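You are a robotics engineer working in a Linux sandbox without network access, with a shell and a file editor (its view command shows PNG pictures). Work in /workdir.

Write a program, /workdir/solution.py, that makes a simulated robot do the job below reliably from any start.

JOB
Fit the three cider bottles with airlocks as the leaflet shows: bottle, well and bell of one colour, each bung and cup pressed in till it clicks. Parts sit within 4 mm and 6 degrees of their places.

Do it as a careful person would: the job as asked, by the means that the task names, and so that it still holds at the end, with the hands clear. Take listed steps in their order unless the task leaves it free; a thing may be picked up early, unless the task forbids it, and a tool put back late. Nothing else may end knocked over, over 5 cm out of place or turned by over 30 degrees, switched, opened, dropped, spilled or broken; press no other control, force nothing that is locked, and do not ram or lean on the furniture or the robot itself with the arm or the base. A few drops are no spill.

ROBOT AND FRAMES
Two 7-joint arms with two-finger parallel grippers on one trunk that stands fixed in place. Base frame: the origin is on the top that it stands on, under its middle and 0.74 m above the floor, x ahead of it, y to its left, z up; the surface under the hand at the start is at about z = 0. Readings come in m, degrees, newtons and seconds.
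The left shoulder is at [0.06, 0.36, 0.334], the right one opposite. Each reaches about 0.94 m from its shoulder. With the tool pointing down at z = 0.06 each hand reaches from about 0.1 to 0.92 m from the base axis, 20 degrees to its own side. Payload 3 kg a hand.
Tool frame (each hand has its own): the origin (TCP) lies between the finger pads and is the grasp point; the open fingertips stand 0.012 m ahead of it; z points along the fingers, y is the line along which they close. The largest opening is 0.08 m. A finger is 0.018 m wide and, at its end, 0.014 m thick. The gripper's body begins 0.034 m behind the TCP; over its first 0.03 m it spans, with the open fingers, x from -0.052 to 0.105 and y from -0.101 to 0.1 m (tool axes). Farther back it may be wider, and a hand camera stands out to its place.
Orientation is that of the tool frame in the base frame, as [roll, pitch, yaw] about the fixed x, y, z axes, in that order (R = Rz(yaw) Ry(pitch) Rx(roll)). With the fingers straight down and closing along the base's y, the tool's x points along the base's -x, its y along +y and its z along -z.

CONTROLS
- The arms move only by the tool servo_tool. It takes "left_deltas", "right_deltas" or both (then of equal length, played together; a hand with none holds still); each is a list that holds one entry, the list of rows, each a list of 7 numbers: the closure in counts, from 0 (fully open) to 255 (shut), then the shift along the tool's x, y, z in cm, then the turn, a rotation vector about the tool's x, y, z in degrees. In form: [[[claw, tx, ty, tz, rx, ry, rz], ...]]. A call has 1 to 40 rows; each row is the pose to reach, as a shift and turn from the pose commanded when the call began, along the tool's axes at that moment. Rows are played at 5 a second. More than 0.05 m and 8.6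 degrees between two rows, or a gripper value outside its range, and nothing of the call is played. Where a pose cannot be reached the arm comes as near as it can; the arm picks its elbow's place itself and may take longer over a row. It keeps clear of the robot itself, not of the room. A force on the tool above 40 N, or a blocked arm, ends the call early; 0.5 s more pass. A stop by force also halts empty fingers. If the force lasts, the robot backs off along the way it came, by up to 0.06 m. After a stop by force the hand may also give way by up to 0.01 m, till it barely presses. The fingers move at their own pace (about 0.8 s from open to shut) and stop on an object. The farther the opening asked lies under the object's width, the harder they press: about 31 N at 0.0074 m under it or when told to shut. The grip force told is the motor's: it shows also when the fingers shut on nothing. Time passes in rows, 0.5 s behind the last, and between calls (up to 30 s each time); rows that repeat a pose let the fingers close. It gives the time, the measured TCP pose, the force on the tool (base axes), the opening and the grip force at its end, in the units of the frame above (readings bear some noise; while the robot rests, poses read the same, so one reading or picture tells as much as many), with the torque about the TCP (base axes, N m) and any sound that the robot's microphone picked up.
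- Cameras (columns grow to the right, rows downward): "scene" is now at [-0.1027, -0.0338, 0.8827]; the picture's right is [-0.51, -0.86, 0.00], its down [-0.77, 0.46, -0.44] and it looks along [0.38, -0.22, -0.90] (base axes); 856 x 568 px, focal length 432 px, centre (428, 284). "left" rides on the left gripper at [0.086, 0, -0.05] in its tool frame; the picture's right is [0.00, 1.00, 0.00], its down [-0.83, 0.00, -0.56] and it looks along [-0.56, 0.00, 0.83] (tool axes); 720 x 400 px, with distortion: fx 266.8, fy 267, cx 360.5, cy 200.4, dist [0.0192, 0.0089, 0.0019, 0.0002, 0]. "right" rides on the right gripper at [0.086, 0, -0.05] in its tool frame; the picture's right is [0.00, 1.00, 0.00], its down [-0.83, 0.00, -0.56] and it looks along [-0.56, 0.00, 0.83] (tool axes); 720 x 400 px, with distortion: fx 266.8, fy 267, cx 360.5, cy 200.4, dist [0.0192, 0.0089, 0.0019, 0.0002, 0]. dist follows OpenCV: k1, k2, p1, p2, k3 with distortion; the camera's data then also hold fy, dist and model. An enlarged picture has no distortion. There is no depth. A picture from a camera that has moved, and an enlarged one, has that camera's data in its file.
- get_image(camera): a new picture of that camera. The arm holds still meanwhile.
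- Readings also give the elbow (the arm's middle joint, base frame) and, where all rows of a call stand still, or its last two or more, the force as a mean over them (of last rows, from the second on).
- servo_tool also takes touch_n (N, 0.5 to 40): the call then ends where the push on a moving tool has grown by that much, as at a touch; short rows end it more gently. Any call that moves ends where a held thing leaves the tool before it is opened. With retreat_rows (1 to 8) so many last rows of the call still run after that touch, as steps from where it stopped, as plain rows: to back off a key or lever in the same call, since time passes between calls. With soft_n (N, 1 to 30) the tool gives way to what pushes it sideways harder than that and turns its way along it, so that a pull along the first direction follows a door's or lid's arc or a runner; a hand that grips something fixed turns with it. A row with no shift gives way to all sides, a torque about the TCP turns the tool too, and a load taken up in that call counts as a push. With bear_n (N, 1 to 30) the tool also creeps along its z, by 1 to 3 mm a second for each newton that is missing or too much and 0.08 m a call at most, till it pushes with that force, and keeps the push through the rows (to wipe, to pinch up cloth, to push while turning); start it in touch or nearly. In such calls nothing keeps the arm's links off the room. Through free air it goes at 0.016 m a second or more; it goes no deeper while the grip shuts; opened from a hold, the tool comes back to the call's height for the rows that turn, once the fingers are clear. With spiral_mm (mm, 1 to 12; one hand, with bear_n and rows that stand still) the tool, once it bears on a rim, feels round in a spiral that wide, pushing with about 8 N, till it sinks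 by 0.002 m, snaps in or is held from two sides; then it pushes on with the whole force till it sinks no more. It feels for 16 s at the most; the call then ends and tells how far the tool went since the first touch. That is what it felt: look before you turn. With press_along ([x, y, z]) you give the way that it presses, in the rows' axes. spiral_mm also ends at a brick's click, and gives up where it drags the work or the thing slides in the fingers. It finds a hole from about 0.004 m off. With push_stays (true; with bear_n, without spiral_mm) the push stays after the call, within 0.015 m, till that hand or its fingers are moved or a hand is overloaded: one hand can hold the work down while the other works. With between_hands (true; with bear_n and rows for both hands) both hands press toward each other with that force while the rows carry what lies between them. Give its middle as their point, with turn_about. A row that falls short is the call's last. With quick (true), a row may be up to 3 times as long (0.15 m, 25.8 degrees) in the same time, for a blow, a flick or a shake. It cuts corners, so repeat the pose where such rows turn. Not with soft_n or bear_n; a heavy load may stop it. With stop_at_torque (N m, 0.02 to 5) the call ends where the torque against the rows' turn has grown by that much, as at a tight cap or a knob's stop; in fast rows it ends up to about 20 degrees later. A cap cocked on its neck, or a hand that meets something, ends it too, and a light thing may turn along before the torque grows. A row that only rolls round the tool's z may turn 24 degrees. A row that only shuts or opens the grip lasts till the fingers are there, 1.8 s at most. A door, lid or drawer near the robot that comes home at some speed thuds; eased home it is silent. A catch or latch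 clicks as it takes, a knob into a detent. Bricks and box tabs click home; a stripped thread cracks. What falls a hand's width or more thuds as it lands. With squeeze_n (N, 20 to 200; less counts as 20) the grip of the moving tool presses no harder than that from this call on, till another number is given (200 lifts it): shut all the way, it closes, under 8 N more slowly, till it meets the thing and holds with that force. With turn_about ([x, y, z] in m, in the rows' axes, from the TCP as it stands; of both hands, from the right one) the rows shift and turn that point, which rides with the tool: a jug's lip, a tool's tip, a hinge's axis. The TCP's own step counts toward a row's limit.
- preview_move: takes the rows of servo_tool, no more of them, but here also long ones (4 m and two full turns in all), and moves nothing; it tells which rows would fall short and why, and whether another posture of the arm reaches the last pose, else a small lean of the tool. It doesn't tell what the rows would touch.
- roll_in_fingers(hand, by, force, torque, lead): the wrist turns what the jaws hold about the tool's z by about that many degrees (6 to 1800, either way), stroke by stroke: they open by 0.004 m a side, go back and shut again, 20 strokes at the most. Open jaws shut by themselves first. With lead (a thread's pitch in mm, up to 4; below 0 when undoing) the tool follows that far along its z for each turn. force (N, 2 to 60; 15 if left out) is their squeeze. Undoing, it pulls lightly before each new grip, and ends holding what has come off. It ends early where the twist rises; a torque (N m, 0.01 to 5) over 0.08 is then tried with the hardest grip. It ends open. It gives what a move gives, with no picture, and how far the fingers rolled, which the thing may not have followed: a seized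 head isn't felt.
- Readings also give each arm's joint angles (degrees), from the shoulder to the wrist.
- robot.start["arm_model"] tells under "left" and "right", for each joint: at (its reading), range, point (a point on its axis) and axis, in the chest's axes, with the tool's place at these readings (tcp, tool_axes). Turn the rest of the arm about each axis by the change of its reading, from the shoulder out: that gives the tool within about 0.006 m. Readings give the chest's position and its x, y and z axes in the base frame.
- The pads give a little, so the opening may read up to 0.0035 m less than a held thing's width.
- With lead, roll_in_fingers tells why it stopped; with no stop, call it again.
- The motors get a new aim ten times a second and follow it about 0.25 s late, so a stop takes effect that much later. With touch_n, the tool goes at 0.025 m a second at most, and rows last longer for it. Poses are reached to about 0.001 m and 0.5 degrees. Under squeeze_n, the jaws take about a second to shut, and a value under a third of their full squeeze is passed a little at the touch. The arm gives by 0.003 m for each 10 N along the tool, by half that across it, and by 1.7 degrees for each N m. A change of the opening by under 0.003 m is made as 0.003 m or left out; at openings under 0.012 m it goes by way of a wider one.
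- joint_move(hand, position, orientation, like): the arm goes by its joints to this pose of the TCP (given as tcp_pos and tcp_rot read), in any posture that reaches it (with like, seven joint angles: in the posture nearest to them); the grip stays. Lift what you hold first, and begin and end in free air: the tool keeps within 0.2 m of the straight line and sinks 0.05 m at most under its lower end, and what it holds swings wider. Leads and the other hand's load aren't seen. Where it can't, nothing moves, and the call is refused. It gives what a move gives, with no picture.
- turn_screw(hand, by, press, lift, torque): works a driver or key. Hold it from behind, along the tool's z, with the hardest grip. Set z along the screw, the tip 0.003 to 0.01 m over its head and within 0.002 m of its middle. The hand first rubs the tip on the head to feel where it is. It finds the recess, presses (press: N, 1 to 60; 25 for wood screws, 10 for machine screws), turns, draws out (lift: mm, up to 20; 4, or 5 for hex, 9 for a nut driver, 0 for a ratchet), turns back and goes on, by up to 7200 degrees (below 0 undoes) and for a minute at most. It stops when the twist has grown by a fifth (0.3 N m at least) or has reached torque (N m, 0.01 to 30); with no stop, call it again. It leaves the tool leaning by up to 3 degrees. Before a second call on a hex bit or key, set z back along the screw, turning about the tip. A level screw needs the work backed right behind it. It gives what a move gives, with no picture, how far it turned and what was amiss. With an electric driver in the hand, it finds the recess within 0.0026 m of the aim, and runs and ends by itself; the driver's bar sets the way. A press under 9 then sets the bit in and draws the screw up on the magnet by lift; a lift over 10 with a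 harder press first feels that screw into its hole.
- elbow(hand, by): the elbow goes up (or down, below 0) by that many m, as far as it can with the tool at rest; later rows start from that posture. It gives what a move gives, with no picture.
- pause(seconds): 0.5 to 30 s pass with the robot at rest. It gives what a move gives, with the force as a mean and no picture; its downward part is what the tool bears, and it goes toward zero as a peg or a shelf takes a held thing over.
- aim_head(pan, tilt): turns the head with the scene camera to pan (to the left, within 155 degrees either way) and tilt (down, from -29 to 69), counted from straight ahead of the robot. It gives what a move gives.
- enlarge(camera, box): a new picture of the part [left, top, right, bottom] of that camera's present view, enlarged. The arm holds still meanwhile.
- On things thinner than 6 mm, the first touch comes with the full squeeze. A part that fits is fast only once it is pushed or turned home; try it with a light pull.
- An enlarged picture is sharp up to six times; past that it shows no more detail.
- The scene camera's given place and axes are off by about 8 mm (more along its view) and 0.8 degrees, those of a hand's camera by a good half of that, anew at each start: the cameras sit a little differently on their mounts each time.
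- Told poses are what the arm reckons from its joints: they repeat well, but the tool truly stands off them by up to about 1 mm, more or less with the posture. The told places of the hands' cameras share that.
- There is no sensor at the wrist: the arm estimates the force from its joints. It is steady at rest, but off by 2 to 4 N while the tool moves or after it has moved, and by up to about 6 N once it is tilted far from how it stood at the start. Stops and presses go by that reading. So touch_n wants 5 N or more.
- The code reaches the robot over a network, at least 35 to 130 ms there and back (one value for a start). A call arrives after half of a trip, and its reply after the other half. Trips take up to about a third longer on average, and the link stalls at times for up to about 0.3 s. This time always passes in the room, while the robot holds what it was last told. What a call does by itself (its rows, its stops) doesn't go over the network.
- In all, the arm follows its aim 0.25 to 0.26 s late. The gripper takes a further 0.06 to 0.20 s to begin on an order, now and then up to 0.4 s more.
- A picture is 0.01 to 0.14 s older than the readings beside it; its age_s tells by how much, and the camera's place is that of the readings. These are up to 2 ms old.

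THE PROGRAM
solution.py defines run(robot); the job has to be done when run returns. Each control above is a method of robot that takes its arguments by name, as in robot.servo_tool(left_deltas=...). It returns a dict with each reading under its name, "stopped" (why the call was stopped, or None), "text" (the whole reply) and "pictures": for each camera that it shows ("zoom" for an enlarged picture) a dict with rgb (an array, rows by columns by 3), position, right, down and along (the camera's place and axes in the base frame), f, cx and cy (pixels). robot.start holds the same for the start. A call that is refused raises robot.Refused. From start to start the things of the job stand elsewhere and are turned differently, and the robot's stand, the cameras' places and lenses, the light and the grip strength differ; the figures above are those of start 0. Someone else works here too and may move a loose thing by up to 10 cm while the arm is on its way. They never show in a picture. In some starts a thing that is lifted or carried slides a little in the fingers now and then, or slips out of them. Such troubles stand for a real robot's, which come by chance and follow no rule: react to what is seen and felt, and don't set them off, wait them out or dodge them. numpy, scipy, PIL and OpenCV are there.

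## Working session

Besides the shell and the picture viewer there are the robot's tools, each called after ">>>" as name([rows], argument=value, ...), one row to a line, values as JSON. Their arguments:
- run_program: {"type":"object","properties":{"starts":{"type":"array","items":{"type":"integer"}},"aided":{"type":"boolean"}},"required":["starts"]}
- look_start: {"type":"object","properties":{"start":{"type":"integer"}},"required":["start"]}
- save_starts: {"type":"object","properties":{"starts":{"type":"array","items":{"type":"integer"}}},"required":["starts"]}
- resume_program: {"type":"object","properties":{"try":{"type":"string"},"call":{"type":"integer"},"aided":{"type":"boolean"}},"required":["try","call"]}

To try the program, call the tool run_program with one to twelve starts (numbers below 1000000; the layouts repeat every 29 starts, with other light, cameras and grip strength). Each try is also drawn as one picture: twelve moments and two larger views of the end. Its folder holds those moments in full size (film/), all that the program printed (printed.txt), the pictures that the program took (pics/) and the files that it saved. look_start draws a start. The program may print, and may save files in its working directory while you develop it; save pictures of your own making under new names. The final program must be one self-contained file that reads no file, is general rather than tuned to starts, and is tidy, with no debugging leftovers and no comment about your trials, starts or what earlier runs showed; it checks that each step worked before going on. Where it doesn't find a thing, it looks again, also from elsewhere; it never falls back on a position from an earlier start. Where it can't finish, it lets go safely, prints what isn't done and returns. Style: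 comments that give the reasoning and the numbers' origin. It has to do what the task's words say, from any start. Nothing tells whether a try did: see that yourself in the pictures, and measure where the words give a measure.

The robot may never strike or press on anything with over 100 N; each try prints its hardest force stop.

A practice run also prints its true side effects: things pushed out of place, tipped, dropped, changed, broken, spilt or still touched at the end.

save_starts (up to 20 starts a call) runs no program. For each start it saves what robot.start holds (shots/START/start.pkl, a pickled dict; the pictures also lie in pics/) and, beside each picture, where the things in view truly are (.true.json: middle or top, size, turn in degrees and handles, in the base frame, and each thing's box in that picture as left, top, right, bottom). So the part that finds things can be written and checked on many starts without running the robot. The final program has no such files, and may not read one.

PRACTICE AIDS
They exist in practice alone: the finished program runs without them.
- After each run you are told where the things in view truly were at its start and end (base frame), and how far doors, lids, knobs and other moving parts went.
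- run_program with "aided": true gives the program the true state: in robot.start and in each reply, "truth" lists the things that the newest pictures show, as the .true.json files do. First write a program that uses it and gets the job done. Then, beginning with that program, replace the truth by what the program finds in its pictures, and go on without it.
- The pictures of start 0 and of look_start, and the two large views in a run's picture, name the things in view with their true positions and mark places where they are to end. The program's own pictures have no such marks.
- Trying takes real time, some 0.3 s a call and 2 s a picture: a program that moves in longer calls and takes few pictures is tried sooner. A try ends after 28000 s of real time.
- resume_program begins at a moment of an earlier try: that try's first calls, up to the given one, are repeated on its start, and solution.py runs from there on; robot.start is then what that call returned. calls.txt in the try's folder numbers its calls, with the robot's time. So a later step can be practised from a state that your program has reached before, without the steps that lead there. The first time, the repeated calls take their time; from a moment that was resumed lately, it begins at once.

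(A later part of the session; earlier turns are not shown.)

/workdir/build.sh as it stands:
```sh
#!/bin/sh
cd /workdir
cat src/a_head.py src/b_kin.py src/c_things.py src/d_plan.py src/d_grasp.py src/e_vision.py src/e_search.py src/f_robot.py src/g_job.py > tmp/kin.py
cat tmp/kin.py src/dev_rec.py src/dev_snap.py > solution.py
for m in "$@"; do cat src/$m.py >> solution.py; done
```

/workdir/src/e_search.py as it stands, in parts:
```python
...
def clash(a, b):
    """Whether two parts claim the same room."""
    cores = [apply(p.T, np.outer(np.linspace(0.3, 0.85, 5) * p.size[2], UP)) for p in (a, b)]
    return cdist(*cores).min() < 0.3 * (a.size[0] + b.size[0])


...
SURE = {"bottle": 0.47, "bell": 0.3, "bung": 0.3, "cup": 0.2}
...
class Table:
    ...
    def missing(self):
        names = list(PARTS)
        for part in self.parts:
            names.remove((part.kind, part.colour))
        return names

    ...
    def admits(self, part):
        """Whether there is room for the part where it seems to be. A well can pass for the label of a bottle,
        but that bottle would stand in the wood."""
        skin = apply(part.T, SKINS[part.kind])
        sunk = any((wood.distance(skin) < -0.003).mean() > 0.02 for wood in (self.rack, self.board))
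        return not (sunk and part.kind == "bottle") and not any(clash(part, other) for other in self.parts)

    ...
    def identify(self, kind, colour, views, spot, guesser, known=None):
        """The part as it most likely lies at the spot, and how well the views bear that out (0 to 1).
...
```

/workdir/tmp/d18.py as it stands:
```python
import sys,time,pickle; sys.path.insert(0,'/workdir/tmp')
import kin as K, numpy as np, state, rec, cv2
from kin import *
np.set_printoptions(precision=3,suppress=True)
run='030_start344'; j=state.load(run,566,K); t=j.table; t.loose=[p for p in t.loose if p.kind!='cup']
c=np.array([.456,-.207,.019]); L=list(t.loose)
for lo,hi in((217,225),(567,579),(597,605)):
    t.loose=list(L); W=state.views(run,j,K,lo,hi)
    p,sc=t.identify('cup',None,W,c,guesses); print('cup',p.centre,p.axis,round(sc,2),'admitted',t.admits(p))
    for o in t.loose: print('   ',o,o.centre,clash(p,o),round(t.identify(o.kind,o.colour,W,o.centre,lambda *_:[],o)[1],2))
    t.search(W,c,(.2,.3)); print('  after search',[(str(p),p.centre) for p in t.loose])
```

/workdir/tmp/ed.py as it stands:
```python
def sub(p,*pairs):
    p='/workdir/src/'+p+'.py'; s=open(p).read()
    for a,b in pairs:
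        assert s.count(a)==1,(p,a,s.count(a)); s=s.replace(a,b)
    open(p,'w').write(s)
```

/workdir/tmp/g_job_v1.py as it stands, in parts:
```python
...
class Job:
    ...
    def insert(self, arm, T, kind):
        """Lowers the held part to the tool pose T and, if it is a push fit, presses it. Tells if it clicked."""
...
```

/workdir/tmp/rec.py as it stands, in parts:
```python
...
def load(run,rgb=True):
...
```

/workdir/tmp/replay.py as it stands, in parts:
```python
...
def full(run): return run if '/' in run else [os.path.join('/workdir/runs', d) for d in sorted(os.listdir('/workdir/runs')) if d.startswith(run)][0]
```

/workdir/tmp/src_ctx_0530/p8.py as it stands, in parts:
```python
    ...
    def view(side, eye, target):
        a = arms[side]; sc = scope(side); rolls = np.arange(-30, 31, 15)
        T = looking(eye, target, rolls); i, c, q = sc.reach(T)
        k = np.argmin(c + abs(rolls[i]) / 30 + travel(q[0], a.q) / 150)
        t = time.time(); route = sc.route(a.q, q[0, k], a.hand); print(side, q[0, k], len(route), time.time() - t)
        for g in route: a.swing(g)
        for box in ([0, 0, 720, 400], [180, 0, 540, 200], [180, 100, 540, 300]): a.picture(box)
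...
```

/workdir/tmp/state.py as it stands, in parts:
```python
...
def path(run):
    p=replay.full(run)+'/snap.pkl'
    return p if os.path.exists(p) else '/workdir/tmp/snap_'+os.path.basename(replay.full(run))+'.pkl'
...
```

```bash
cd /workdir/tmp; export OMP_NUM_THREADS=1 OPENBLAS_NUM_THREADS=1; python - <<'E'
import sys; sys.path.insert(0,'/workdir/tmp')
from ed import sub
sub('e_search',('''        wide = [view for view in views if view.wide]
        for kind, colour in dict.fromkeys(self.missing()):
''','''        wide, sought = [view for view in views if view.wide], []
        while name := next((name for name in self.missing() if name not in sought), None):
            kind, colour = name
            sought.append(name)
'''),('''                if score > SURE[kind] and (kind, colour) in self.missing() and self.admits(part):
                    self.loose.append(part)
''','''                if score > SURE[kind] and name in self.missing():
                    # What falls may knock another part away, and come to lie in its place.
                    self.loose = [p for p in self.loose if not clash(part, p) or self.still_there(p, views)]
                    self.loose += [part] * self.admits(part)
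'''),('''    def search(self, views''','''    def still_there(self, part, views):
        return self.identify(part.kind, part.colour, views, part.centre, lambda *_: [], part)[1] > SURE[part.kind] / 2

    def search(self, views'''))
E
cd ..; ./build.sh dev_main; cd tmp; python d18.py | grep -v "^    "; cat c9.py
```

```text
snapshot 566 relocate
cup [ 0.454 -0.201  0.037] [0.054 0.139 0.989] 0.28 admitted True
  after search [('yellow bell', array([ 0.49 , -0.145,  0.028])), ('red bell', array([0.259, 0.539, 0.028])), ('cup', array([ 0.457, -0.209,  0.019])), ('green bell', array([ 0.541, -0.285,  0.018]))]
cup [ 0.456 -0.208  0.019] [ 0.611 -0.792 -0.001] 0.47 admitted False
  after search [('yellow bell', array([ 0.49 , -0.145,  0.028])), ('red bell', array([0.259, 0.539, 0.028])), ('cup', array([ 0.456, -0.208,  0.019])), ('green bell', array([ 0.541, -0.284,  0.018]))]
cup [ 0.459 -0.205  0.027] [ 0.444 -0.832 -0.332] 0.33 admitted False
  after search [('yellow bell', array([ 0.49 , -0.145,  0.028])), ('red bell', array([0.259, 0.539, 0.028])), ('cup', array([ 0.456, -0.208,  0.019])), ('green bell', array([ 0.54 , -0.284,  0.018]))]
"""survey regression against the truth of the layout"""
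import sys,time,pickle,json; from c1 import *
from kin import *
np.set_printoptions(precision=3,suppress=True)
def truth(s):
    T={}
    for f in glob.glob(f'/workdir/shots/{s}/pics/*.true.json'):
        d=json.load(open(f))
        for t in (d if isinstance(d,list) else d.get('things',[])):
            if 'centre' in t: T[(t['name'],tuple(t['centre']))]=t
    return list(T.values())
if __name__=='__main__':
  for run in sys.argv[1:]:
    t0=time.time(); arms,V=survey_views(run)
    rack,cols=K.find_wells(V[0],[0.3,0.05],(0.25,0.6)); rack=K.calibrate(rack,V)
    W=[v for v in V if v.wide]
    t=Table(rack,cols,*(fit(f(W,rack)[0],V,(0.0012,0.0007),STANDING)[0] for f in (find_leaflet,find_board)))
    t.search(V,[0.3,rack.centre[1]],(0.32,0.64)); T=truth(int(run[-3:])%29); bad=[]; unk=0
    for p in t.loose:
        ts=[x for x in T if p.kind in x['name'] and (p.colour or '') in x['name']]
        x=min(ts,key=lambda x:math.dist(x['centre'],p.centre),default=None); e=math.dist(x['centre'],p.centre) if x else 1
        if e>.05 and len(ts)<(1 if p.colour else 3): unk+=1
        elif e>.004 or abs(x['tilt']-angle_between(p.axis,UP))>10: bad.append((str(p),p.centre,round(e*1000),round(angle_between(p.axis,UP)),x['tilt']))
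    print(run[-3:],int(run[-3:])%29,'%.0fs'%(time.time()-t0),'unk',unk,t.missing() or '',bad or '',flush=True)
    pickle.dump(([(p.kind,p.T,p.colour) for p in t.fixed[:3]+t.loose],cols,{s:a.mount for s,a in arms.items()}),open(f'tab_{run}.pkl','wb'))
```

>>> run_program(starts=[324,326,327,332,334,335,347,373])

```text
start 324: the program ran to its end; ended at 868 s after 331 calls; force stops 0; side effects: none; picture: runs/032_start324/film.png
truly, at the start (base frame, m): green cider bottle middle [0.165, 0.045, 0.084], turned 23.0 degrees; green airlock bell middle [0.432, -0.464, 0.028], turned 89.0 degrees; yellow cider bottle middle [0.409, 0.005, 0.084], turned 179.0 degrees; yellow airlock bell middle [0.294, -0.513, 0.043], turned -7.0 degrees; red cider bottle middle [0.429, 0.134, 0.084], turned 31.0 degrees; red airlock bell middle [0.466, -0.668, 0.043], turned -38.0 degrees; rubber bung middle [0.35, -0.365, 0.013], turned 71.0 degrees; rubber bung middle [0.257, -0.245, 0.032], turned 41.0 degrees; airlock cup middle [0.461, -0.54, 0.034], turned 63.0 degrees; rubber bung middle [0.43, -0.366, 0.016], turned 166.0 degrees; leaflet middle [0.62, -0.197, 0.133], turned -80.0 degrees; airlock board middle [0.357, -0.605, 0.016], turned -84.0 degrees
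truly, at the end (base frame, m): green cider bottle middle [0.165, 0.045, 0.084], turned 23.0 degrees; green airlock bell middle [0.432, -0.464, 0.028], turned 89.0 degrees; yellow cider bottle middle [0.409, 0.005, 0.084], turned 179.0 degrees; yellow airlock bell middle [0.294, -0.513, 0.043], turned -7.0 degrees; red cider bottle middle [0.429, 0.134, 0.084], turned 31.0 degrees; red airlock bell middle [0.466, -0.668, 0.043], turned -38.0 degrees; rubber bung middle [0.35, -0.365, 0.013], turned 71.0 degrees; airlock cup middle [0.152, -0.634, 0.019], turned 125.0 degrees; rubber bung middle [0.276, -0.248, 0.029], turned 70.0 degrees; airlock cup middle [0.461, -0.54, 0.034], turned 63.0 degrees; rubber bung middle [0.43, -0.366, 0.016], turned 166.0 degrees; airlock cup middle [0.173, -0.455, 0.019], turned -100.0 degrees
Trying anew: the fingers did not close on the bung as they should.
Trying anew: the fingers did not close on the bung as they should.
Trying anew: the bung has slipped from the fingers.
Trying anew: no way is found to take the bung out of the rack.
Trying anew: no way is found to take the bung out of the rack.
Trying anew: no way is found to take the bung out of the rack.
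Trying anew: no way is found to take the bung out of the rack.
Trying anew: no way is found to take the bung out of the rack.
Trying anew: no way is found to take the bung out of the rack.
Trying anew: no way is found to take the bung out of the rack.
Trying anew: no way is found to take the bung out of the rack.
Trying anew: no way is found to take the bung out of the rack.
Trying anew: no way is found to take the bung out of the rack.
Trying anew: no way is found to take the bung out of the rack.
Trying anew: no way is found to take the bung out of the rack.
Trying anew: no way is found to take the bung out of the rack.
Trying anew: no way is found to take the bung out of the rack.
Trying anew: no way is found to take the bung out of the rack.
Trying anew: no way is found to take the bung out of the rack.
Trying anew: no way is found to take the bung out of the rack.
Trying anew: no way is found to take the bung out of the rack.
Trying anew: no way is found to take the bung out of the rack.
Trying anew: no way is found to take the bung out of the rack.
Trying anew: no way is found to take the bung out of the rack.
Trying anew: no way is found to take the bung out of the rack.
Trying anew: no way is found to take the bung out of the rack.
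Not done: bottle at the green well, bottle at the yellow well, bottle at the red well, bung at the green well, bung at the yellow well, bung at the red well, cup at the green well, cup at the yellow well, cup at the red well, bell at the green well, bell at the yellow well, bell at the red well.

start 326: the program ran to its end; ended at 963 s after 756 calls; force stops 0; side effects: none; picture: runs/032_start326/film.png
truly, at the start (base frame, m): green cider bottle middle [0.437, 0.311, 0.084], turned -153.0 degrees; green airlock bell middle [0.169, -0.269, 0.028], turned -3.0 degrees; yellow cider bottle middle [0.393, 0.197, 0.084], turned 144.0 degrees; yellow airlock bell middle [0.294, -0.048, 0.044], turned 177.0 degrees; red cider bottle middle [0.223, 0.307, 0.084], turned -14.0 degrees; rubber bung middle [0.365, -0.49, 0.016], turned 179.0 degrees; airlock cup middle [0.492, -0.371, 0.019], turned 38.0 degrees; rubber bung middle [0.188, -0.202, 0.016], turned -2.0 degrees; airlock cup middle [0.397, 0.015, 0.019], turned -94.0 degrees; rubber bung middle [0.429, -0.168, 0.016], turned -60.0 degrees; airlock cup middle [0.272, -0.227, 0.034], turned 169.0 degrees; leaflet middle [0.603, -0.055, 0.133], turned -95.0 degrees; airlock board middle [0.32, -0.315, 0.016], turned -90.0 degrees
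truly, at the end (base frame, m): green cider bottle middle [0.269, 0.1, 0.1], turned 172.0 degrees; green airlock bell middle [0.27, 0.101, 0.255], turned -7.0 degrees; yellow cider bottle middle [0.27, -0.001, 0.1], turned 118.0 degrees; yellow airlock bell middle [0.27, 0.0, 0.255], turned 129.0 degrees; red cider bottle middle [0.269, -0.1, 0.1], turned 6.0 degrees; red airlock bell middle [0.27, -0.1, 0.255], turned -46.0 degrees; rubber bung middle [0.269, -0.099, 0.185], turned -128.0 degrees; airlock cup middle [0.269, -0.099, 0.225], turned -57.0 degrees; rubber bung middle [0.269, 0.1, 0.185], turned 128.0 degrees; airlock cup middle [0.269, 0.1, 0.225], turned 5.0 degrees; rubber bung middle [0.27, -0.001, 0.185], turned -53.0 degrees; airlock cup middle [0.27, 0.0, 0.225], turned -1.0 degrees
Trying anew: the bung is no longer where it was.
All three bottles are fitted with their airlocks.

start 327: the program crashed; ended at 851 s after 575 calls; force stops 0; side effects: cider bell red is still touched; picture: runs/032_start327/film.png
truly, at the start (base frame, m): green cider bottle middle [0.222, 0.256, 0.084], turned 172.0 degrees; green airlock bell middle [0.382, -0.469, 0.043], turned 37.0 degrees; yellow cider bottle middle [0.13, 0.055, 0.084], turned 98.0 degrees; yellow airlock bell middle [0.254, -0.283, 0.028], turned 117.0 degrees; red cider bottle middle [0.121, -0.115, 0.084], turned -108.0 degrees; rubber bung middle [0.414, -0.107, 0.016], turned -54.0 degrees; airlock cup middle [0.178, -0.27, 0.019], turned -110.0 degrees; rubber bung middle [0.331, -0.569, 0.016], turned -85.0 degrees; airlock cup middle [0.258, -0.462, 0.034], turned -116.0 degrees; rubber bung middle [0.377, -0.255, 0.016], turned 170.0 degrees; airlock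 cup middle [0.382, -0.174, 0.019], turned 22.0 degrees; leaflet middle [0.571, -0.063, 0.133], turned -87.0 degrees; airlock board middle [0.32, -0.415, 0.016], turned -90.0 degrees
truly, at the end (base frame, m): green cider bottle middle [0.27, -0.001, 0.1], turned -138.0 degrees; green airlock bell middle [0.382, -0.469, 0.043], turned 37.0 degrees; yellow cider bottle middle [0.27, -0.1, 0.1], turned 108.0 degrees; yellow airlock bell middle [0.254, -0.283, 0.028], turned 117.0 degrees; red cider bottle middle [0.271, -0.201, 0.1], turned -111.0 degrees; red airlock bell middle [0.172, -0.484, 0.058], turned -7.0 degrees; rubber bung middle [0.271, -0.201, 0.185], turned -15.0 degrees; airlock cup middle [0.27, -0.1, 0.225], turned -32.0 degrees; rubber bung middle [0.27, -0.1, 0.185], turned 23.0 degrees; airlock cup middle [0.179, -0.441, 0.019], turned -107.0 degrees; rubber bung middle [0.27, -0.001, 0.186], turned -97.0 degrees; airlock cup middle [0.271, -0.201, 0.225], turned -22.0 degrees; airlock board middle [0.32, -0.415, 0.016], turned -90.0 degrees
Trying anew: the fingers did not close on the cup as they should.
Trying anew: the cup is no longer where it was.
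Trying anew: the green bottle lies otherwise than planned for.
Traceback (most recent call last):
  File "solution.py", line 2522, in run
    _job[0].run()
    ~~~~~~~~~~~^^
  File "solution.py", line 2416, in run
    self.work()
    ~~~~~~~~~^^
  File "solution.py", line 2407, in work
    self.transfer(*self.next_move(table.step))
    ~~~~~~~~~~~~~^^^^^^^^^^^^^^^^^^^^^^^^^^^^^
  File "solution.py", line 2509, in _tr
    return _transfer(self, move, colour)
  File "solution.py", line 2258, in transfer
    self.rake(arm, move, part.T)
    ~~~~~~~~~^^^^^^^^^^^^^^^^^^^
  File "solution.py", line 2087, in rake
    self.table.loose.remove(goal.pushed)
    ~~~~~~~~~~~~~~~~~~~~~~~^^^^^^^^^^^^^
ValueError: list.remove(x): x not in list

start 332: the program ran to its end; ended at 1379 s after 578 calls; force stops 0; side effects: none; picture: runs/032_start332/film.png
truly, at the start (base frame, m): green cider bottle middle [0.262, 0.41, 0.084], turned 117.0 degrees; yellow cider bottle middle [0.416, 0.091, 0.084], turned 158.0 degrees; yellow airlock bell middle [0.21, -0.188, 0.018], turned 140.0 degrees; red cider bottle middle [0.408, 0.316, 0.084], turned 38.0 degrees; red airlock bell middle [0.166, -0.288, 0.028], turned -55.0 degrees; rubber bung middle [0.364, -0.311, 0.03], turned -114.0 degrees; airlock cup middle [0.456, -0.006, 0.019], turned -23.0 degrees; rubber bung middle [0.17, -0.054, 0.016], turned -58.0 degrees; airlock cup middle [0.462, -0.122, 0.019], turned -95.0 degrees; rubber bung middle [0.473, -0.309, 0.016], turned -72.0 degrees; airlock cup middle [0.406, -0.131, 0.019], turned -167.0 degrees; leaflet middle [0.588, 0.05, 0.133], turned -86.0 degrees; airlock board middle [0.335, -0.331, 0.016], turned -91.0 degrees
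truly, at the end (base frame, m): green cider bottle middle [0.271, 0.1, 0.1], turned 124.0 degrees; green airlock bell middle [0.201, -0.495, 0.023], turned -37.0 degrees; yellow cider bottle middle [0.271, 0.0, 0.1], turned 158.0 degrees; yellow airlock bell middle [0.419, 0.494, 0.018], turned -54.0 degrees; red cider bottle middle [0.27, -0.101, 0.1], turned -27.0 degrees; red airlock bell middle [0.166, -0.288, 0.028], turned -55.0 degrees; rubber bung middle [0.27, -0.101, 0.186], turned -97.0 degrees; airlock cup middle [0.456, -0.006, 0.019], turned -23.0 degrees; rubber bung middle [0.195, -0.002, 0.014], turned -169.0 degrees; airlock cup middle [0.462, -0.122, 0.019], turned -95.0 degrees; rubber bung middle [0.271, 0.0, 0.186], turned -8.0 degrees; airlock cup middle [0.406, -0.131, 0.019], turned -167.0 degrees
Trying anew: the bung is no longer where it was.
Trying anew: no way is found to take a bung.
Trying anew: no way is found to take a bung.
Trying anew: no way is found to take a bung.
Trying anew: no way is found to take a bung.
Trying anew: no way is found to take a bung.
Trying anew: no way is found to take a bung.
Trying anew: no way is found to take a bung.
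Trying anew: no way is found to take a bung.
Trying anew: no way is found to take a bung.
Trying anew: no way is found to take a bung.
Trying anew: no way is found to take a bung.
Trying anew: no way is found to take a bung.
Trying anew: no way is found to take a bung.
Trying anew: no way is found to take a bung.
Trying anew: no way is found to take a bung.
Trying anew: no way is found to take a bung.
Trying anew: no way is found to take a bung.
Trying anew: no way is found to take a bung.
Trying anew: no way is found to take a bung.
Trying anew: no way is found to take a bung.
Trying anew: no way is found to take a bung.
Trying anew: no way is found to take a bung.
Trying anew: no way is found to take a bung.
Trying anew: no way is found to take a bung.
Trying anew: no way is found to take a bung.
Not done: bung at the green well, cup at the green well, cup at the yellow well, cup at the red well, bell at the green well, bell at the yellow well, bell at the red well.

start 334: the program ran to its end; ended at 1262 s after 899 calls; force stops 0; side effects: none; picture: runs/032_start334/film.png
truly, at the start (base frame, m): green cider bottle middle [0.291, 0.538, 0.084], turned -176.0 degrees; green airlock bell middle [0.294, -0.3, 0.028], turned -23.0 degrees; yellow cider bottle middle [0.268, 0.387, 0.084], turned 30.0 degrees; yellow airlock bell middle [0.175, 0.177, 0.028], turned 173.0 degrees; red cider bottle middle [0.418, 0.152, 0.084], turned -154.0 degrees; red airlock bell middle [0.364, 0.011, 0.028], turned 90.0 degrees; rubber bung middle [0.473, -0.122, 0.016], turned 38.0 degrees; airlock cup middle [0.156, 0.002, 0.019], turned -135.0 degrees; rubber bung middle [0.276, 0.048, 0.032], turned -149.0 degrees; airlock cup middle [0.44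, -0.307, 0.019], turned 134.0 degrees; rubber bung middle [0.179, -0.2, 0.016], turned 101.0 degrees; airlock cup middle [0.495, -0.236, 0.019], turned -79.0 degrees; leaflet middle [0.6, 0.207, 0.133], turned -92.0 degrees; airlock board middle [0.32, -0.165, 0.016], turned -90.0 degrees
truly, at the end (base frame, m): green cider bottle middle [0.27, 0.251, 0.1], turned 138.0 degrees; green airlock bell middle [0.27, 0.251, 0.255], turned -73.0 degrees; yellow cider bottle middle [0.27, 0.151, 0.1], turned 23.0 degrees; yellow airlock bell middle [0.271, 0.151, 0.255], turned -168.0 degrees; red cider bottle middle [0.271, 0.05, 0.1], turned -174.0 degrees; red airlock bell middle [0.272, 0.051, 0.255], turned 125.0 degrees; rubber bung middle [0.271, 0.05, 0.185], turned 142.0 degrees; airlock cup middle [0.27, 0.251, 0.225], turned 30.0 degrees; rubber bung middle [0.27, 0.251, 0.185], turned 39.0 degrees; airlock cup middle [0.271, 0.151, 0.225], turned -16.0 degrees; rubber bung middle [0.27, 0.151, 0.185], turned 47.0 degrees; airlock cup middle [0.271, 0.05, 0.225], turned -4.0 degrees
Trying anew: the fingers did not close on the bung as they should.
Trying anew: the fingers did not close on the bung as they should.
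Trying anew: the fingers did not close on the bung as they should.
Trying anew: the fingers did not close on the bung as they should.
Trying anew: the fingers did not close on the bung as they should.
Trying anew: the fingers did not close on the bung as they should.
Trying anew: the fingers did not close on the bung as they should.
Trying anew: the fingers did not close on the bung as they should.
Trying anew: the fingers did not close on the bung as they should.
Trying anew: the fingers did not close on the bung as they should.
Trying anew: the fingers did not close on the bung as they should.
Trying anew: the fingers did not close on the bung as they should.
Trying anew: the fingers did not close on the bung as they should.
Trying anew: the fingers did not close on the bung as they should.
Trying anew: the fingers did not close on the bung as they should.
Trying anew: the fingers did not close on the bung as they should.
All three bottles are fitted with their airlocks.

start 335: the program ran to its end; ended at 937 s after 731 calls; force stops 0; side effects: none; picture: runs/032_start335/film.png
truly, at the start (base frame, m): green cider bottle middle [0.402, 0.16, 0.084], turned 17.0 degrees; green airlock bell middle [0.343, -0.348, 0.043], turned 101.0 degrees; yellow cider bottle middle [0.371, 0.26, 0.084], turned -37.0 degrees; yellow airlock bell middle [0.134, -0.089, 0.028], turned -147.0 degrees; red cider bottle middle [0.091, 0.153, 0.084], turned -168.0 degrees; red airlock bell middle [0.3, -0.193, 0.018], turned -4.0 degrees; rubber bung middle [0.376, 0.033, 0.016], turned 157.0 degrees; airlock cup middle [0.226, -0.368, 0.034], turned -111.0 degrees; rubber bung middle [0.151, 0.011, 0.016], turned -7.0 degrees; airlock cup middle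 [0.252, -0.585, 0.019], turned 86.0 degrees; rubber bung middle [0.336, -0.493, 0.016], turned 64.0 degrees; airlock cup middle [0.489, -0.134, 0.019], turned -10.0 degrees; leaflet middle [0.604, -0.023, 0.133], turned -80.0 degrees; airlock board middle [0.304, -0.341, 0.016], turned -102.0 degrees
truly, at the end (base frame, m): green cider bottle middle [0.27, 0.101, 0.1], turned 21.0 degrees; green airlock bell middle [0.273, 0.1, 0.255], turned 116.0 degrees; yellow cider bottle middle [0.271, 0.0, 0.1], turned -31.0 degrees; yellow airlock bell middle [0.272, 0.0, 0.255], turned -43.0 degrees; red cider bottle middle [0.271, -0.1, 0.1], turned -132.0 degrees; red airlock bell middle [0.273, -0.099, 0.256], turned 97.0 degrees; rubber bung middle [0.271, 0.1, 0.185], turned 177.0 degrees; airlock cup middle [0.271, 0.1, 0.225], turned 45.0 degrees; rubber bung middle [0.271, -0.1, 0.185], turned -17.0 degrees; airlock cup middle [0.272, -0.099, 0.225], turned -15.0 degrees; rubber bung middle [0.271, 0.0, 0.185], turned -142.0 degrees; airlock cup middle [0.271, 0.0, 0.225], turned 98.0 degrees
Trying anew: no way is found for the left arm.
Trying anew: the yellow bell has slipped from the fingers.
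Trying anew: the green bell has slipped from the fingers.
All three bottles are fitted with their airlocks.

start 347: the program ran to its end; ended at 792 s after 653 calls; force stops 0; side effects: none; picture: runs/032_start347/film.png
truly, at the start (base frame, m): green cider bottle middle [0.245, 0.643, 0.084], turned -138.0 degrees; green airlock bell middle [0.141, -0.084, 0.028], turned -100.0 degrees; yellow cider bottle middle [0.342, 0.613, 0.084], turned 33.0 degrees; yellow airlock bell middle [0.361, 0.024, 0.043], turned -113.0 degrees; red cider bottle middle [0.412, 0.464, 0.084], turned 130.0 degrees; red airlock bell middle [0.453, -0.152, 0.028], turned 33.0 degrees; rubber bung middle [0.173, -0.167, 0.016], turned 59.0 degrees; airlock cup middle [0.164, 0.128, 0.019], turned 178.0 degrees; rubber bung middle [0.37, -0.205, 0.016], turned 21.0 degrees; airlock cup middle [0.278, 0.002, 0.034], turned -18.0 degrees; rubber bung middle [0.24, -0.22, 0.016], turned 52.0 degrees; airlock cup middle [0.469, -0.085, 0.019], turned -79.0 degrees; leaflet middle [0.607, 0.199, 0.133], turned -86.0 degrees; airlock board middle [0.325, -0.051, 0.016], turned -89.0 degrees
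truly, at the end (base frame, m): green cider bottle middle [0.27, 0.349, 0.1], turned 141.0 degrees; green airlock bell middle [0.269, 0.349, 0.255], turned -70.0 degrees; yellow cider bottle middle [0.269, 0.249, 0.1], turned -37.0 degrees; yellow airlock bell middle [0.269, 0.249, 0.255], turned -127.0 degrees; red cider bottle middle [0.27, 0.149, 0.1], turned 86.0 degrees; red airlock bell middle [0.271, 0.149, 0.255], turned 47.0 degrees; rubber bung middle [0.27, 0.149, 0.185], turned 22.0 degrees; airlock cup middle [0.27, 0.149, 0.225], turned -56.0 degrees; rubber bung middle [0.27, 0.349, 0.185], turned 52.0 degrees; airlock cup middle [0.27, 0.349, 0.225], turned 28.0 degrees; rubber bung middle [0.269, 0.249, 0.185], turned -5.0 degrees; airlock cup middle [0.27, 0.249, 0.225], turned 75.0 degrees
All three bottles are fitted with their airlocks.

start 373: the program ran to its end; ended at 872 s after 706 calls; force stops 0; side effects: none; picture: runs/032_start373/film.png
truly, at the start (base frame, m): green cider bottle middle [0.394, 0.268, 0.084], turned -135.0 degrees; green airlock bell middle [0.488, -0.231, 0.028], turned -115.0 degrees; yellow cider bottle middle [0.402, 0.158, 0.084], turned -180.0 degrees; yellow airlock bell middle [0.489, -0.143, 0.028], turned -96.0 degrees; red cider bottle middle [0.426, 0.445, 0.084], turned 39.0 degrees; red airlock bell middle [0.228, 0.084, 0.044], turned -4.0 degrees; rubber bung middle [0.313, -0.296, 0.016], turned -26.0 degrees; airlock cup middle [0.284, -0.146, 0.034], turned 168.0 degrees; rubber bung middle [0.373, -0.197, 0.031], turned 164.0 degrees; airlock cup middle [0.468, 0.052, 0.019], turned -171.0 degrees; rubber bung middle [0.178, -0.163, 0.016], turned 96.0 degrees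; airlock cup middle [0.138, -0.107, 0.02], turned -30.0 degrees; leaflet middle [0.586, 0.148, 0.133], turned -93.0 degrees; airlock board middle [0.32, -0.165, 0.016], turned -90.0 degrees
truly, at the end (base frame, m): green cider bottle middle [0.271, 0.25, 0.1], turned -144.0 degrees; green airlock bell middle [0.272, 0.251, 0.255], turned -115.0 degrees; yellow cider bottle middle [0.27, 0.149, 0.1], turned 171.0 degrees; yellow airlock bell middle [0.27, 0.149, 0.255], turned -28.0 degrees; red cider bottle middle [0.27, 0.051, 0.1], turned -1.0 degrees; red airlock bell middle [0.269, 0.051, 0.255], turned 46.0 degrees; rubber bung middle [0.271, 0.25, 0.185], turned -143.0 degrees; airlock cup middle [0.27, 0.051, 0.225], turned -15.0 degrees; rubber bung middle [0.27, 0.149, 0.185], turned 23.0 degrees; airlock cup middle [0.271, 0.25, 0.225], turned -9.0 degrees; rubber bung middle [0.27, 0.051, 0.185], turned 83.0 degrees; airlock cup middle [0.27, 0.149, 0.225], turned -88.0 degrees
All three bottles are fitted with their airlocks.
```

```bash
cd /workdir; for s in 324 334; do echo == $s; grep -v "relocate\|proud\|line_up\|enter\|press" runs/032_start$s/dev.txt | cut -c1-170 | head -48 | grep -v "no way is found to take the bung out\|hunt missing \[\]"; done
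```

```text
== 324
[56] t=51 survey [('green bottle', [0.165, 0.045, 0.083], 0), ('yellow bottle', [0.409, 0.005, 0.083], 0), ('red bottle', [0.428, 0.134, 0.084], 0), ('green bell', [0.432
[56] MOVE bung at [ 0.257 -0.246  0.032] tilt 0 -> [ 0.412 -0.209  0.047] right cost 12.1 slant 38 h 44.0 cpu 52
[68] servo_tool ['stopped in row 5 (right hand): TOUCH']
TROUBLE the fingers did not close on the bung as they should None
[72] MOVE bung at [ 0.256 -0.246  0.032] tilt 0 -> [ 0.412 -0.212  0.047] right cost 12.2 slant 38 h 44.0 cpu 59
[83] servo_tool ['stopped in row 5 (right hand): TOUCH']
TROUBLE the fingers did not close on the bung as they should None
[87] MOVE bung at [ 0.256 -0.246  0.032] tilt 0 -> [ 0.407 -0.212  0.047] left cost 12.2 slant -15 h 43.2 cpu 67
[116] servo_tool ['stopped in row 6 (left hand): the held thing left the tool']
TROUBLE the bung has slipped from the fingers [ 0.2578 -0.2448  0.1107]
== 334
[65] t=68 survey [('green bottle', [0.291, 0.537, 0.084], 0), ('yellow bottle', [0.268, 0.388, 0.083], 0), ('red bottle', [0.418, 0.152, 0.084], 0), ('green bell', [0.295
[65] MOVE bung at [0.277 0.048 0.032] tilt 0 -> [0.397 0.288 0.047] left cost 15.4 slant 15 h 43.2 cpu 53
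[91] servo_tool ['stopped in row 5 (left hand): TOUCH']
TROUBLE the fingers did not close on the bung as they should None
[95] MOVE bung at [0.276 0.048 0.032] tilt 0 -> [0.397 0.288 0.047] left cost 14.9 slant 15 h 43.2 cpu 61
[105] servo_tool ['stopped in row 5 (left hand): TOUCH']
TROUBLE the fingers did not close on the bung as they should None
[109] MOVE bung at [0.278 0.05  0.032] tilt 0 -> [0.397 0.288 0.047] left cost 15.1 slant 15 h 43.2 cpu 69
[120] servo_tool ['stopped in row 5 (left hand): TOUCH']
TROUBLE the fingers did not close on the bung as they should None
[124] MOVE bung at [0.277 0.051 0.032] tilt 0 -> [0.399 0.289 0.047] left cost 15.1 slant 23 h 43.7 cpu 76
[134] servo_tool ['stopped in row 5 (left hand): TOUCH']
TROUBLE the fingers did not close on the bung as they should None
[138] MOVE bung at [0.277 0.051 0.032] tilt 0 -> [0.397 0.288 0.047] left cost 15.0 slant -15 h 43.2 cpu 84
[154] servo_tool ['stopped in row 5 (left hand): TOUCH']
TROUBLE the fingers did not close on the bung as they should None
[158] MOVE bung at [0.276 0.05  0.032] tilt 0 -> [0.397 0.288 0.047] left cost 15.2 slant -15 h 43.2 cpu 92
[168] servo_tool ['stopped in row 5 (left hand): TOUCH']
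TROUBLE the fingers did not close on the bung as they should None
[172] MOVE bung at [0.275 0.051 0.032] tilt 0 -> [0.397 0.288 0.047] left cost 15.1 slant -15 h 43.2 cpu 99
[183] servo_tool ['stopped in row 5 (left hand): TOUCH']
TROUBLE the fingers did not close on the bung as they should None
[187] MOVE bung at [0.276 0.055 0.032] tilt 0 -> [0.397 0.288 0.047] left cost 15.2 slant 15 h 43.2 cpu 107
[204] servo_tool ['stopped in row 5 (left hand): TOUCH']
TROUBLE the fingers did not close on the bung as they should None
[208] MOVE bung at [0.276 0.055 0.032] tilt 0 -> [0.399 0.289 0.047] left cost 15.2 slant 23 h 43.7 cpu 116
[220] servo_tool ['stopped in row 5 (left hand): TOUCH']
TROUBLE the fingers did not close on the bung as they should None
[224] MOVE bung at [0.274 0.053 0.032] tilt 0 -> [0.397 0.288 0.047] left cost 15.4 slant -15 h 43.2 cpu 123
[238] servo_tool ['stopped in row 4 (left hand): TOUCH']
TROUBLE the fingers did not close on the bung as they should None
[242] MOVE bung at [0.275 0.054 0.032] tilt 0 -> [0.397 0.288 0.047] left cost 15.4 slant 15 h 43.2 cpu 131
[258] servo_tool ['stopped in row 4 (left hand): TOUCH']
TROUBLE the fingers did not close on the bung as they should None
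[262] MOVE bung at [0.274 0.053 0.032] tilt 0 -> [0.397 0.288 0.047] left cost 15.5 slant -15 h 43.2 cpu 141
[278] servo_tool ['stopped in row 4 (left hand): TOUCH']
TROUBLE the fingers did not close on the bung as they should None
[282] MOVE bung at [0.273 0.054 0.032] tilt 0 -> [0.397 0.288 0.047] left cost 15.5 slant 15 h 43.2 cpu 149
[296] servo_tool ['stopped in row 5 (left hand): TOUCH']
TROUBLE the fingers did not close on the bung as they should None
[300] MOVE bung at [0.273 0.053 0.032] tilt 0 -> [0.397 0.288 0.047] left cost 15.7 slant -15 h 43.2 cpu 156
[314] servo_tool ['stopped in row 5 (left hand): TOUCH']
TROUBLE the fingers did not close on the bung as they should None
[318] MOVE bung at [0.273 0.054 0.032] tilt 0 -> [0.397 0.288 0.047] left cost 15.7 slant 15 h 43.2 cpu 164
[333] servo_tool ['stopped in row 5 (left hand): TOUCH']
TROUBLE the fingers did not close on the bung as they should None
[337] MOVE bung at [0.274 0.051 0.032] tilt 0 -> [0.397 0.288 0.047] left cost 15.8 slant 15 h 43.2 cpu 173
[352] servo_tool ['stopped in row 5 (left hand): TOUCH']
```

```bash
cd /workdir; for s in 327 332 335; do echo == $s; grep "MOVE\|TROUBLE" runs/032_start$s/dev.txt | cut -c1-190 | uniq | head -22 | grep -v "no way is found to take a bung" ; done
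```

```text
== 327
[62] MOVE cup at [ 0.381 -0.174  0.019] tilt 90 -> [0.397 0.27  0.022] left cost 1.8 slant 105 h 52.0 cpu 49
[102] MOVE red bottle at [ 0.12  -0.116  0.083] tilt 0 -> [0.341 0.4   0.159] left cost 0.8 slant 30 h 156.0 cpu 73
[132] MOVE cup at [ 0.177 -0.271  0.019] tilt 90 -> [ 0.166 -0.604  0.027] right cost 12.1 slant 98 h 53.6 cpu 81
[187] MOVE cup at [ 0.257 -0.463  0.034] tilt 90 -> [ 0.479 -0.611  0.026] right cost 3.2 slant 120 h 9.5 cpu 92
TROUBLE the fingers did not close on the cup as they should None
[207] MOVE cup at [ 0.258 -0.462  0.034] tilt 90 -> [ 0.489 -0.611  0.026] right cost 4.7 slant 120 h 9.5 cpu 97
TROUBLE the cup is no longer where it was [ 0.2582 -0.4621  0.0344]
[224] MOVE yellow bottle at [0.131 0.055 0.083] tilt 0 -> yellow right cost 0.5 slant 15 h 156.0 cpu 136
[254] MOVE green bottle at [0.223 0.255 0.084] tilt 0 -> green right cost 0.9 slant -15 h 156.0 cpu 139
TROUBLE the green bottle lies otherwise than planned for None
[261] MOVE green bottle at [0.222 0.255 0.084] tilt 0 -> green right cost 1.0 slant -30 h 156.0 cpu 140
[294] MOVE red bottle at [0.339 0.399 0.084] tilt 0 -> red left cost 1.1 slant 30 h 156.0 cpu 142
[350] MOVE bung at [ 0.33  -0.57   0.016] tilt 0 -> yellow right cost 0.8 slant 15 h 26.5 cpu 150
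[399] MOVE bung at [ 0.376 -0.256  0.016] tilt 0 -> green right cost 0.8 slant 30 h 26.5 cpu 154
[434] MOVE bung at [ 0.413 -0.107  0.016] tilt 0 -> red right cost 1.8 slant 15 h 26.5 cpu 156
[473] MOVE cup at [ 0.183 -0.613  0.019] tilt 90 -> yellow right cost 1.2 slant -45 h 52.0 cpu 159
[515] MOVE cup at [0.411 0.279 0.019] tilt 90 -> red right cost 1.5 slant -75 h 52.0 cpu 162
[551] MOVE red bell PUSHES cup by [0.    0.058 0.   ] at [ 0.177 -0.474  0.028] tilt 0 -> [ 0.178 -0.49   0.063] right cost 1.7 slant 45 h 54.0 cpu 190
== 332
[62] MOVE yellow bell at [ 0.211 -0.19   0.018] tilt 77 -> [0.449 0.515 0.023] left cost 2.6 slant -75 h 51.5 cpu 50
[109] MOVE bung at [ 0.364 -0.313  0.03 ] tilt 90 -> [ 0.493 -0.506  0.032] right cost 4.5 slant 135 h 1.5 cpu 74
[141] MOVE yellow bottle at [0.415 0.089 0.084] tilt 0 -> yellow right cost 0.4 slant 0 h 156.0 cpu 78
[172] MOVE red bottle at [0.408 0.315 0.084] tilt 0 -> red left cost 0.7 slant 15 h 156.0 cpu 80
[218] MOVE green bottle at [0.262 0.407 0.084] tilt 0 -> green left cost 0.9 slant 45 h 156.0 cpu 84
[260] MOVE bung at [ 0.473 -0.311  0.016] tilt 0 -> yellow right cost 0.8 slant 0 h 26.5 cpu 87
[303] MOVE bung at [ 0.488 -0.512  0.014] tilt 65 -> red right cost 1.7 slant -45 h 26.5 cpu 90
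[341] MOVE bung at [ 0.17  -0.056  0.016] tilt 0 -> green right cost 2.2 slant 0 h 26.5 cpu 93
TROUBLE the bung is no longer where it was [ 0.1698 -0.0544  0.016 ]
== 335
[61] MOVE yellow bell at [ 0.134 -0.09   0.028] tilt 180 -> [0.483 0.429 0.024] left cost 3.6 slant 150 h 11.0 cpu 51
TROUBLE no way is found for the left arm None
[100] MOVE yellow bell at [ 0.135 -0.089  0.028] tilt 180 -> [0.489 0.426 0.025] left cost 4.0 slant -120 h 11.0 cpu 58
TROUBLE the yellow bell has slipped from the fingers [0.48   0.4094 0.0676]
[141] MOVE cup at [ 0.49  -0.134  0.019] tilt 90 -> [0.405 0.459 0.027] left cost 3.3 slant 90 h 12.0 cpu 65
[178] MOVE green bottle at [0.402 0.159 0.083] tilt 0 -> green left cost 0.7 slant 0 h 156.0 cpu 71
[208] MOVE yellow bottle at [0.369 0.259 0.084] tilt 0 -> yellow left cost 0.4 slant 15 h 156.0 cpu 74
[237] MOVE red bottle at [0.091 0.153 0.084] tilt 0 -> red right cost 1.3 slant -30 h 156.0 cpu 76
[283] MOVE bung at [0.376 0.033 0.016] tilt 0 -> green right cost 0.9 slant 30 h 26.5 cpu 80
[320] MOVE bung at [ 0.336 -0.494  0.016] tilt 0 -> yellow right cost 0.9 slant 30 h 26.5 cpu 83
[358] MOVE bung at [0.151 0.011 0.016] tilt 0 -> red left cost 3.3 slant 0 h 26.5 cpu 86
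[417] MOVE cup at [0.36  0.453 0.019] tilt 90 -> yellow left cost 3.0 slant 75 h 45.0 cpu 97
[465] MOVE cup at [ 0.252 -0.586  0.019] tilt 90 -> red right cost 2.9 slant 105 h 52.0 cpu 106
[512] MOVE cup at [ 0.226 -0.369  0.034] tilt 90 -> green right cost 4.8 slant -60 h 61.5 cpu 110
[552] MOVE green bell at [ 0.343 -0.349  0.043] tilt 0 -> green right cost 0.9 slant 30 h 54.0 cpu 112
TROUBLE the green bell has slipped from the fingers [ 0.4353 -0.4405  0.1624]
[578] MOVE green bell at [ 0.62  -0.277  0.018] tilt 77 -> green right cost 1.2 slant -30 h 54.0 cpu 117
[615] MOVE yellow bell at [0.446 0.31  0.018] tilt 77 -> yellow left cost 1.4 slant -30 h 54.0 cpu 120
[663] MOVE red bell at [ 0.3   -0.194  0.018] tilt 77 -> red right cost 4.7 slant -75 h 51.5 cpu 124
```

```bash
cd /workdir/tmp; export OMP_NUM_THREADS=1 OPENBLAS_NUM_THREADS=1; ls -ld --time-style=full-iso ../runs/032_start3*/dev.txt ../runs/031_start318/dev.txt ../runs/032_start324/solution.py | awk '{print $7,$9}'; cat > d19.py <<'E'
import sys; sys.path.insert(0,'/workdir/tmp')
import rec,replay,numpy as np
for run in sys.argv[1:]:
    L=rec.load(replay.full(run),rgb=False); print(run)
    for n,(name,k,r) in enumerate(L):
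        if name=='servo_tool' and k.get('touch_n')==6:
            side='left' if 'left_deltas' in k else 'right'; out=[]
            for m in range(n,min(n+4,len(L))):
                q=L[m][2]
                if isinstance(q,dict) and side+'_tcp_pos' in q: out.append('z%.1f w%.1f g%.1f Fz%.0f'%(q[side+'_tcp_pos'][2]*1e3,q[side+'_gripper_width']*1e3,q[side+'_grip_force'],q[side+'_contact_force'][2]))
            print(n,side,' | '.join(out),L[n+2][1][side+'_deltas'][0][0][0])
E
python d19.py 032_start334 032_start324; grep -l "slant .* h 4[34]\." ../runs/0[23]*/dev.txt | tr '\n' ' '
```

```text
05:19:55.779545370 ../runs/031_start318/dev.txt
06:04:16.664373091 ../runs/032_start324/dev.txt
05:40:14.519529482 ../runs/032_start324/solution.py
06:02:24.116367711 ../runs/032_start326/dev.txt
06:00:46.860363061 ../runs/032_start327/dev.txt
06:38:55.392472468 ../runs/032_start332/dev.txt
06:06:06.212378328 ../runs/032_start334/dev.txt
06:01:31.212365182 ../runs/032_start335/dev.txt
05:59:16.396433208 ../runs/032_start347/dev.txt
06:00:03.180360973 ../runs/032_start373/dev.txt
032_start334
91 left z60.4 w48.9 g0.0 Fz2 | z60.4 w48.9 g0.3 Fz2 | z60.3 w29.1 g0.0 Fz1 | z60.4 w48.9 g0.1 Fz1 164
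105 left z60.4 w48.9 g0.1 Fz1 | z60.4 w48.9 g0.0 Fz1 | z60.4 w28.1 g0.0 Fz1 | z60.4 w49.4 g0.2 Fz1 164
120 left z60.4 w49.4 g0.1 Fz1 | z60.4 w49.4 g0.1 Fz1 | z60.3 w28.6 g0.5 Fz1 | z60.2 w48.6 g0.0 Fz0 164
134 left z60.8 w48.6 g0.1 Fz0 | z60.8 w48.6 g0.6 Fz0 | z60.8 w28.6 g0.0 Fz-0 | z60.8 w48.6 g0.1 Fz0 164
154 left z60.4 w48.6 g0.1 Fz0 | z60.4 w48.6 g0.0 Fz1 | z60.4 w28.9 g0.6 Fz0 | z60.4 w48.9 g0.1 Fz0 164
168 left z60.3 w48.6 g0.1 Fz-0 | z60.3 w48.6 g0.0 Fz0 | z60.3 w28.9 g0.8 Fz-0 | z60.3 w48.9 g0.0 Fz-1 164
183 left z60.3 w48.9 g0.0 Fz-1 | z60.3 w48.9 g0.0 Fz-0 | z60.3 w28.9 g0.5 Fz-0 | z60.3 w48.9 g0.1 Fz-1 164
204 left z60.7 w48.9 g0.0 Fz-1 | z60.7 w48.9 g0.1 Fz-1 | z60.7 w28.9 g0.2 Fz-1 | z60.7 w48.9 g0.0 Fz-1 164
220 left z61.1 w48.9 g0.0 Fz3 | z61.1 w48.9 g0.1 Fz2 | z61.1 w28.9 g0.2 Fz2 | z61.1 w48.9 g0.4 Fz2 164
238 left z60.5 w48.9 g0.0 Fz-1 | z60.5 w48.9 g0.0 Fz-1 | z60.5 w28.9 g0.0 Fz-1 | z60.4 w48.9 g0.0 Fz-1 164
258 left z60.4 w48.9 g0.1 Fz0 | z60.4 w48.9 g0.0 Fz-2 | z60.4 w28.9 g0.6 Fz-3 | z60.4 w48.9 g0.0 Fz-3 164
278 left z60.4 w48.9 g0.1 Fz-2 | z60.4 w48.9 g0.0 Fz-2 | z60.7 w28.9 g0.0 Fz-2 | z60.6 w48.9 g0.1 Fz-2 164
296 left z60.6 w48.9 g0.0 Fz2 | z60.6 w48.9 g0.1 Fz2 | z60.5 w28.9 g0.2 Fz1 | z60.5 w48.9 g0.1 Fz1 164
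314 left z60.5 w48.9 g0.0 Fz-3 | z60.5 w48.9 g0.1 Fz-3 | z60.5 w29.1 g0.0 Fz-3 | z60.5 w48.9 g0.1 Fz-3 164
333 left z60.3 w48.9 g0.3 Fz1 | z60.3 w48.9 g0.2 Fz1 | z60.3 w29.1 g0.3 Fz0 | z60.4 w48.9 g0.1 Fz0 164
352 left z60.5 w48.9 g0.0 Fz-3 | z60.4 w48.9 g0.2 Fz-3 | z60.4 w29.1 g0.1 Fz-3 | z60.4 w48.9 g0.0 Fz-3 164
375 left z61.1 w48.9 g0.0 Fz2 | z61.1 w48.9 g0.1 Fz2 | z61.1 w27.6 g4.7 Fz2 | z141.2 w27.6 g4.1 Fz1 164
032_start324
68 right z61.4 w49.0 g0.1 Fz0 | z61.4 w49.0 g0.0 Fz0 | z61.5 w28.2 g0.1 Fz0 | z61.5 w49.3 g0.0 Fz0 164
83 right z61.2 w49.3 g0.0 Fz0 | z61.2 w49.3 g0.0 Fz1 | z61.3 w28.6 g0.8 Fz0 | z61.2 w49.6 g0.1 Fz-0 164
113 left z60.1 w49.0 g0.0 Fz3 | z60.1 w49.0 g0.0 Fz3 | z59.9 w29.9 g3.3 Fz4 | z138.4 w28.2 g0.0 Fz-2 164
../runs/026_start291/dev.txt ../runs/026_start295/dev.txt ../runs/026_start297/dev.txt ../runs/026_start298/dev.txt ../runs/026_start300/dev.txt ../runs/027_start292/dev.txt ../runs/027_start301/dev.txt ../runs/027_start303/dev.txt ../runs/028_start306/dev.txt ../runs/028_start309/dev.txt ../runs/028_start320/dev.txt ../runs/029_start310/dev.txt ../runs/029_start312/dev.txt ../runs/032_start324/dev.txt ../runs/032_start334/dev.txt ../runs/032_start347/dev.txt 
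```

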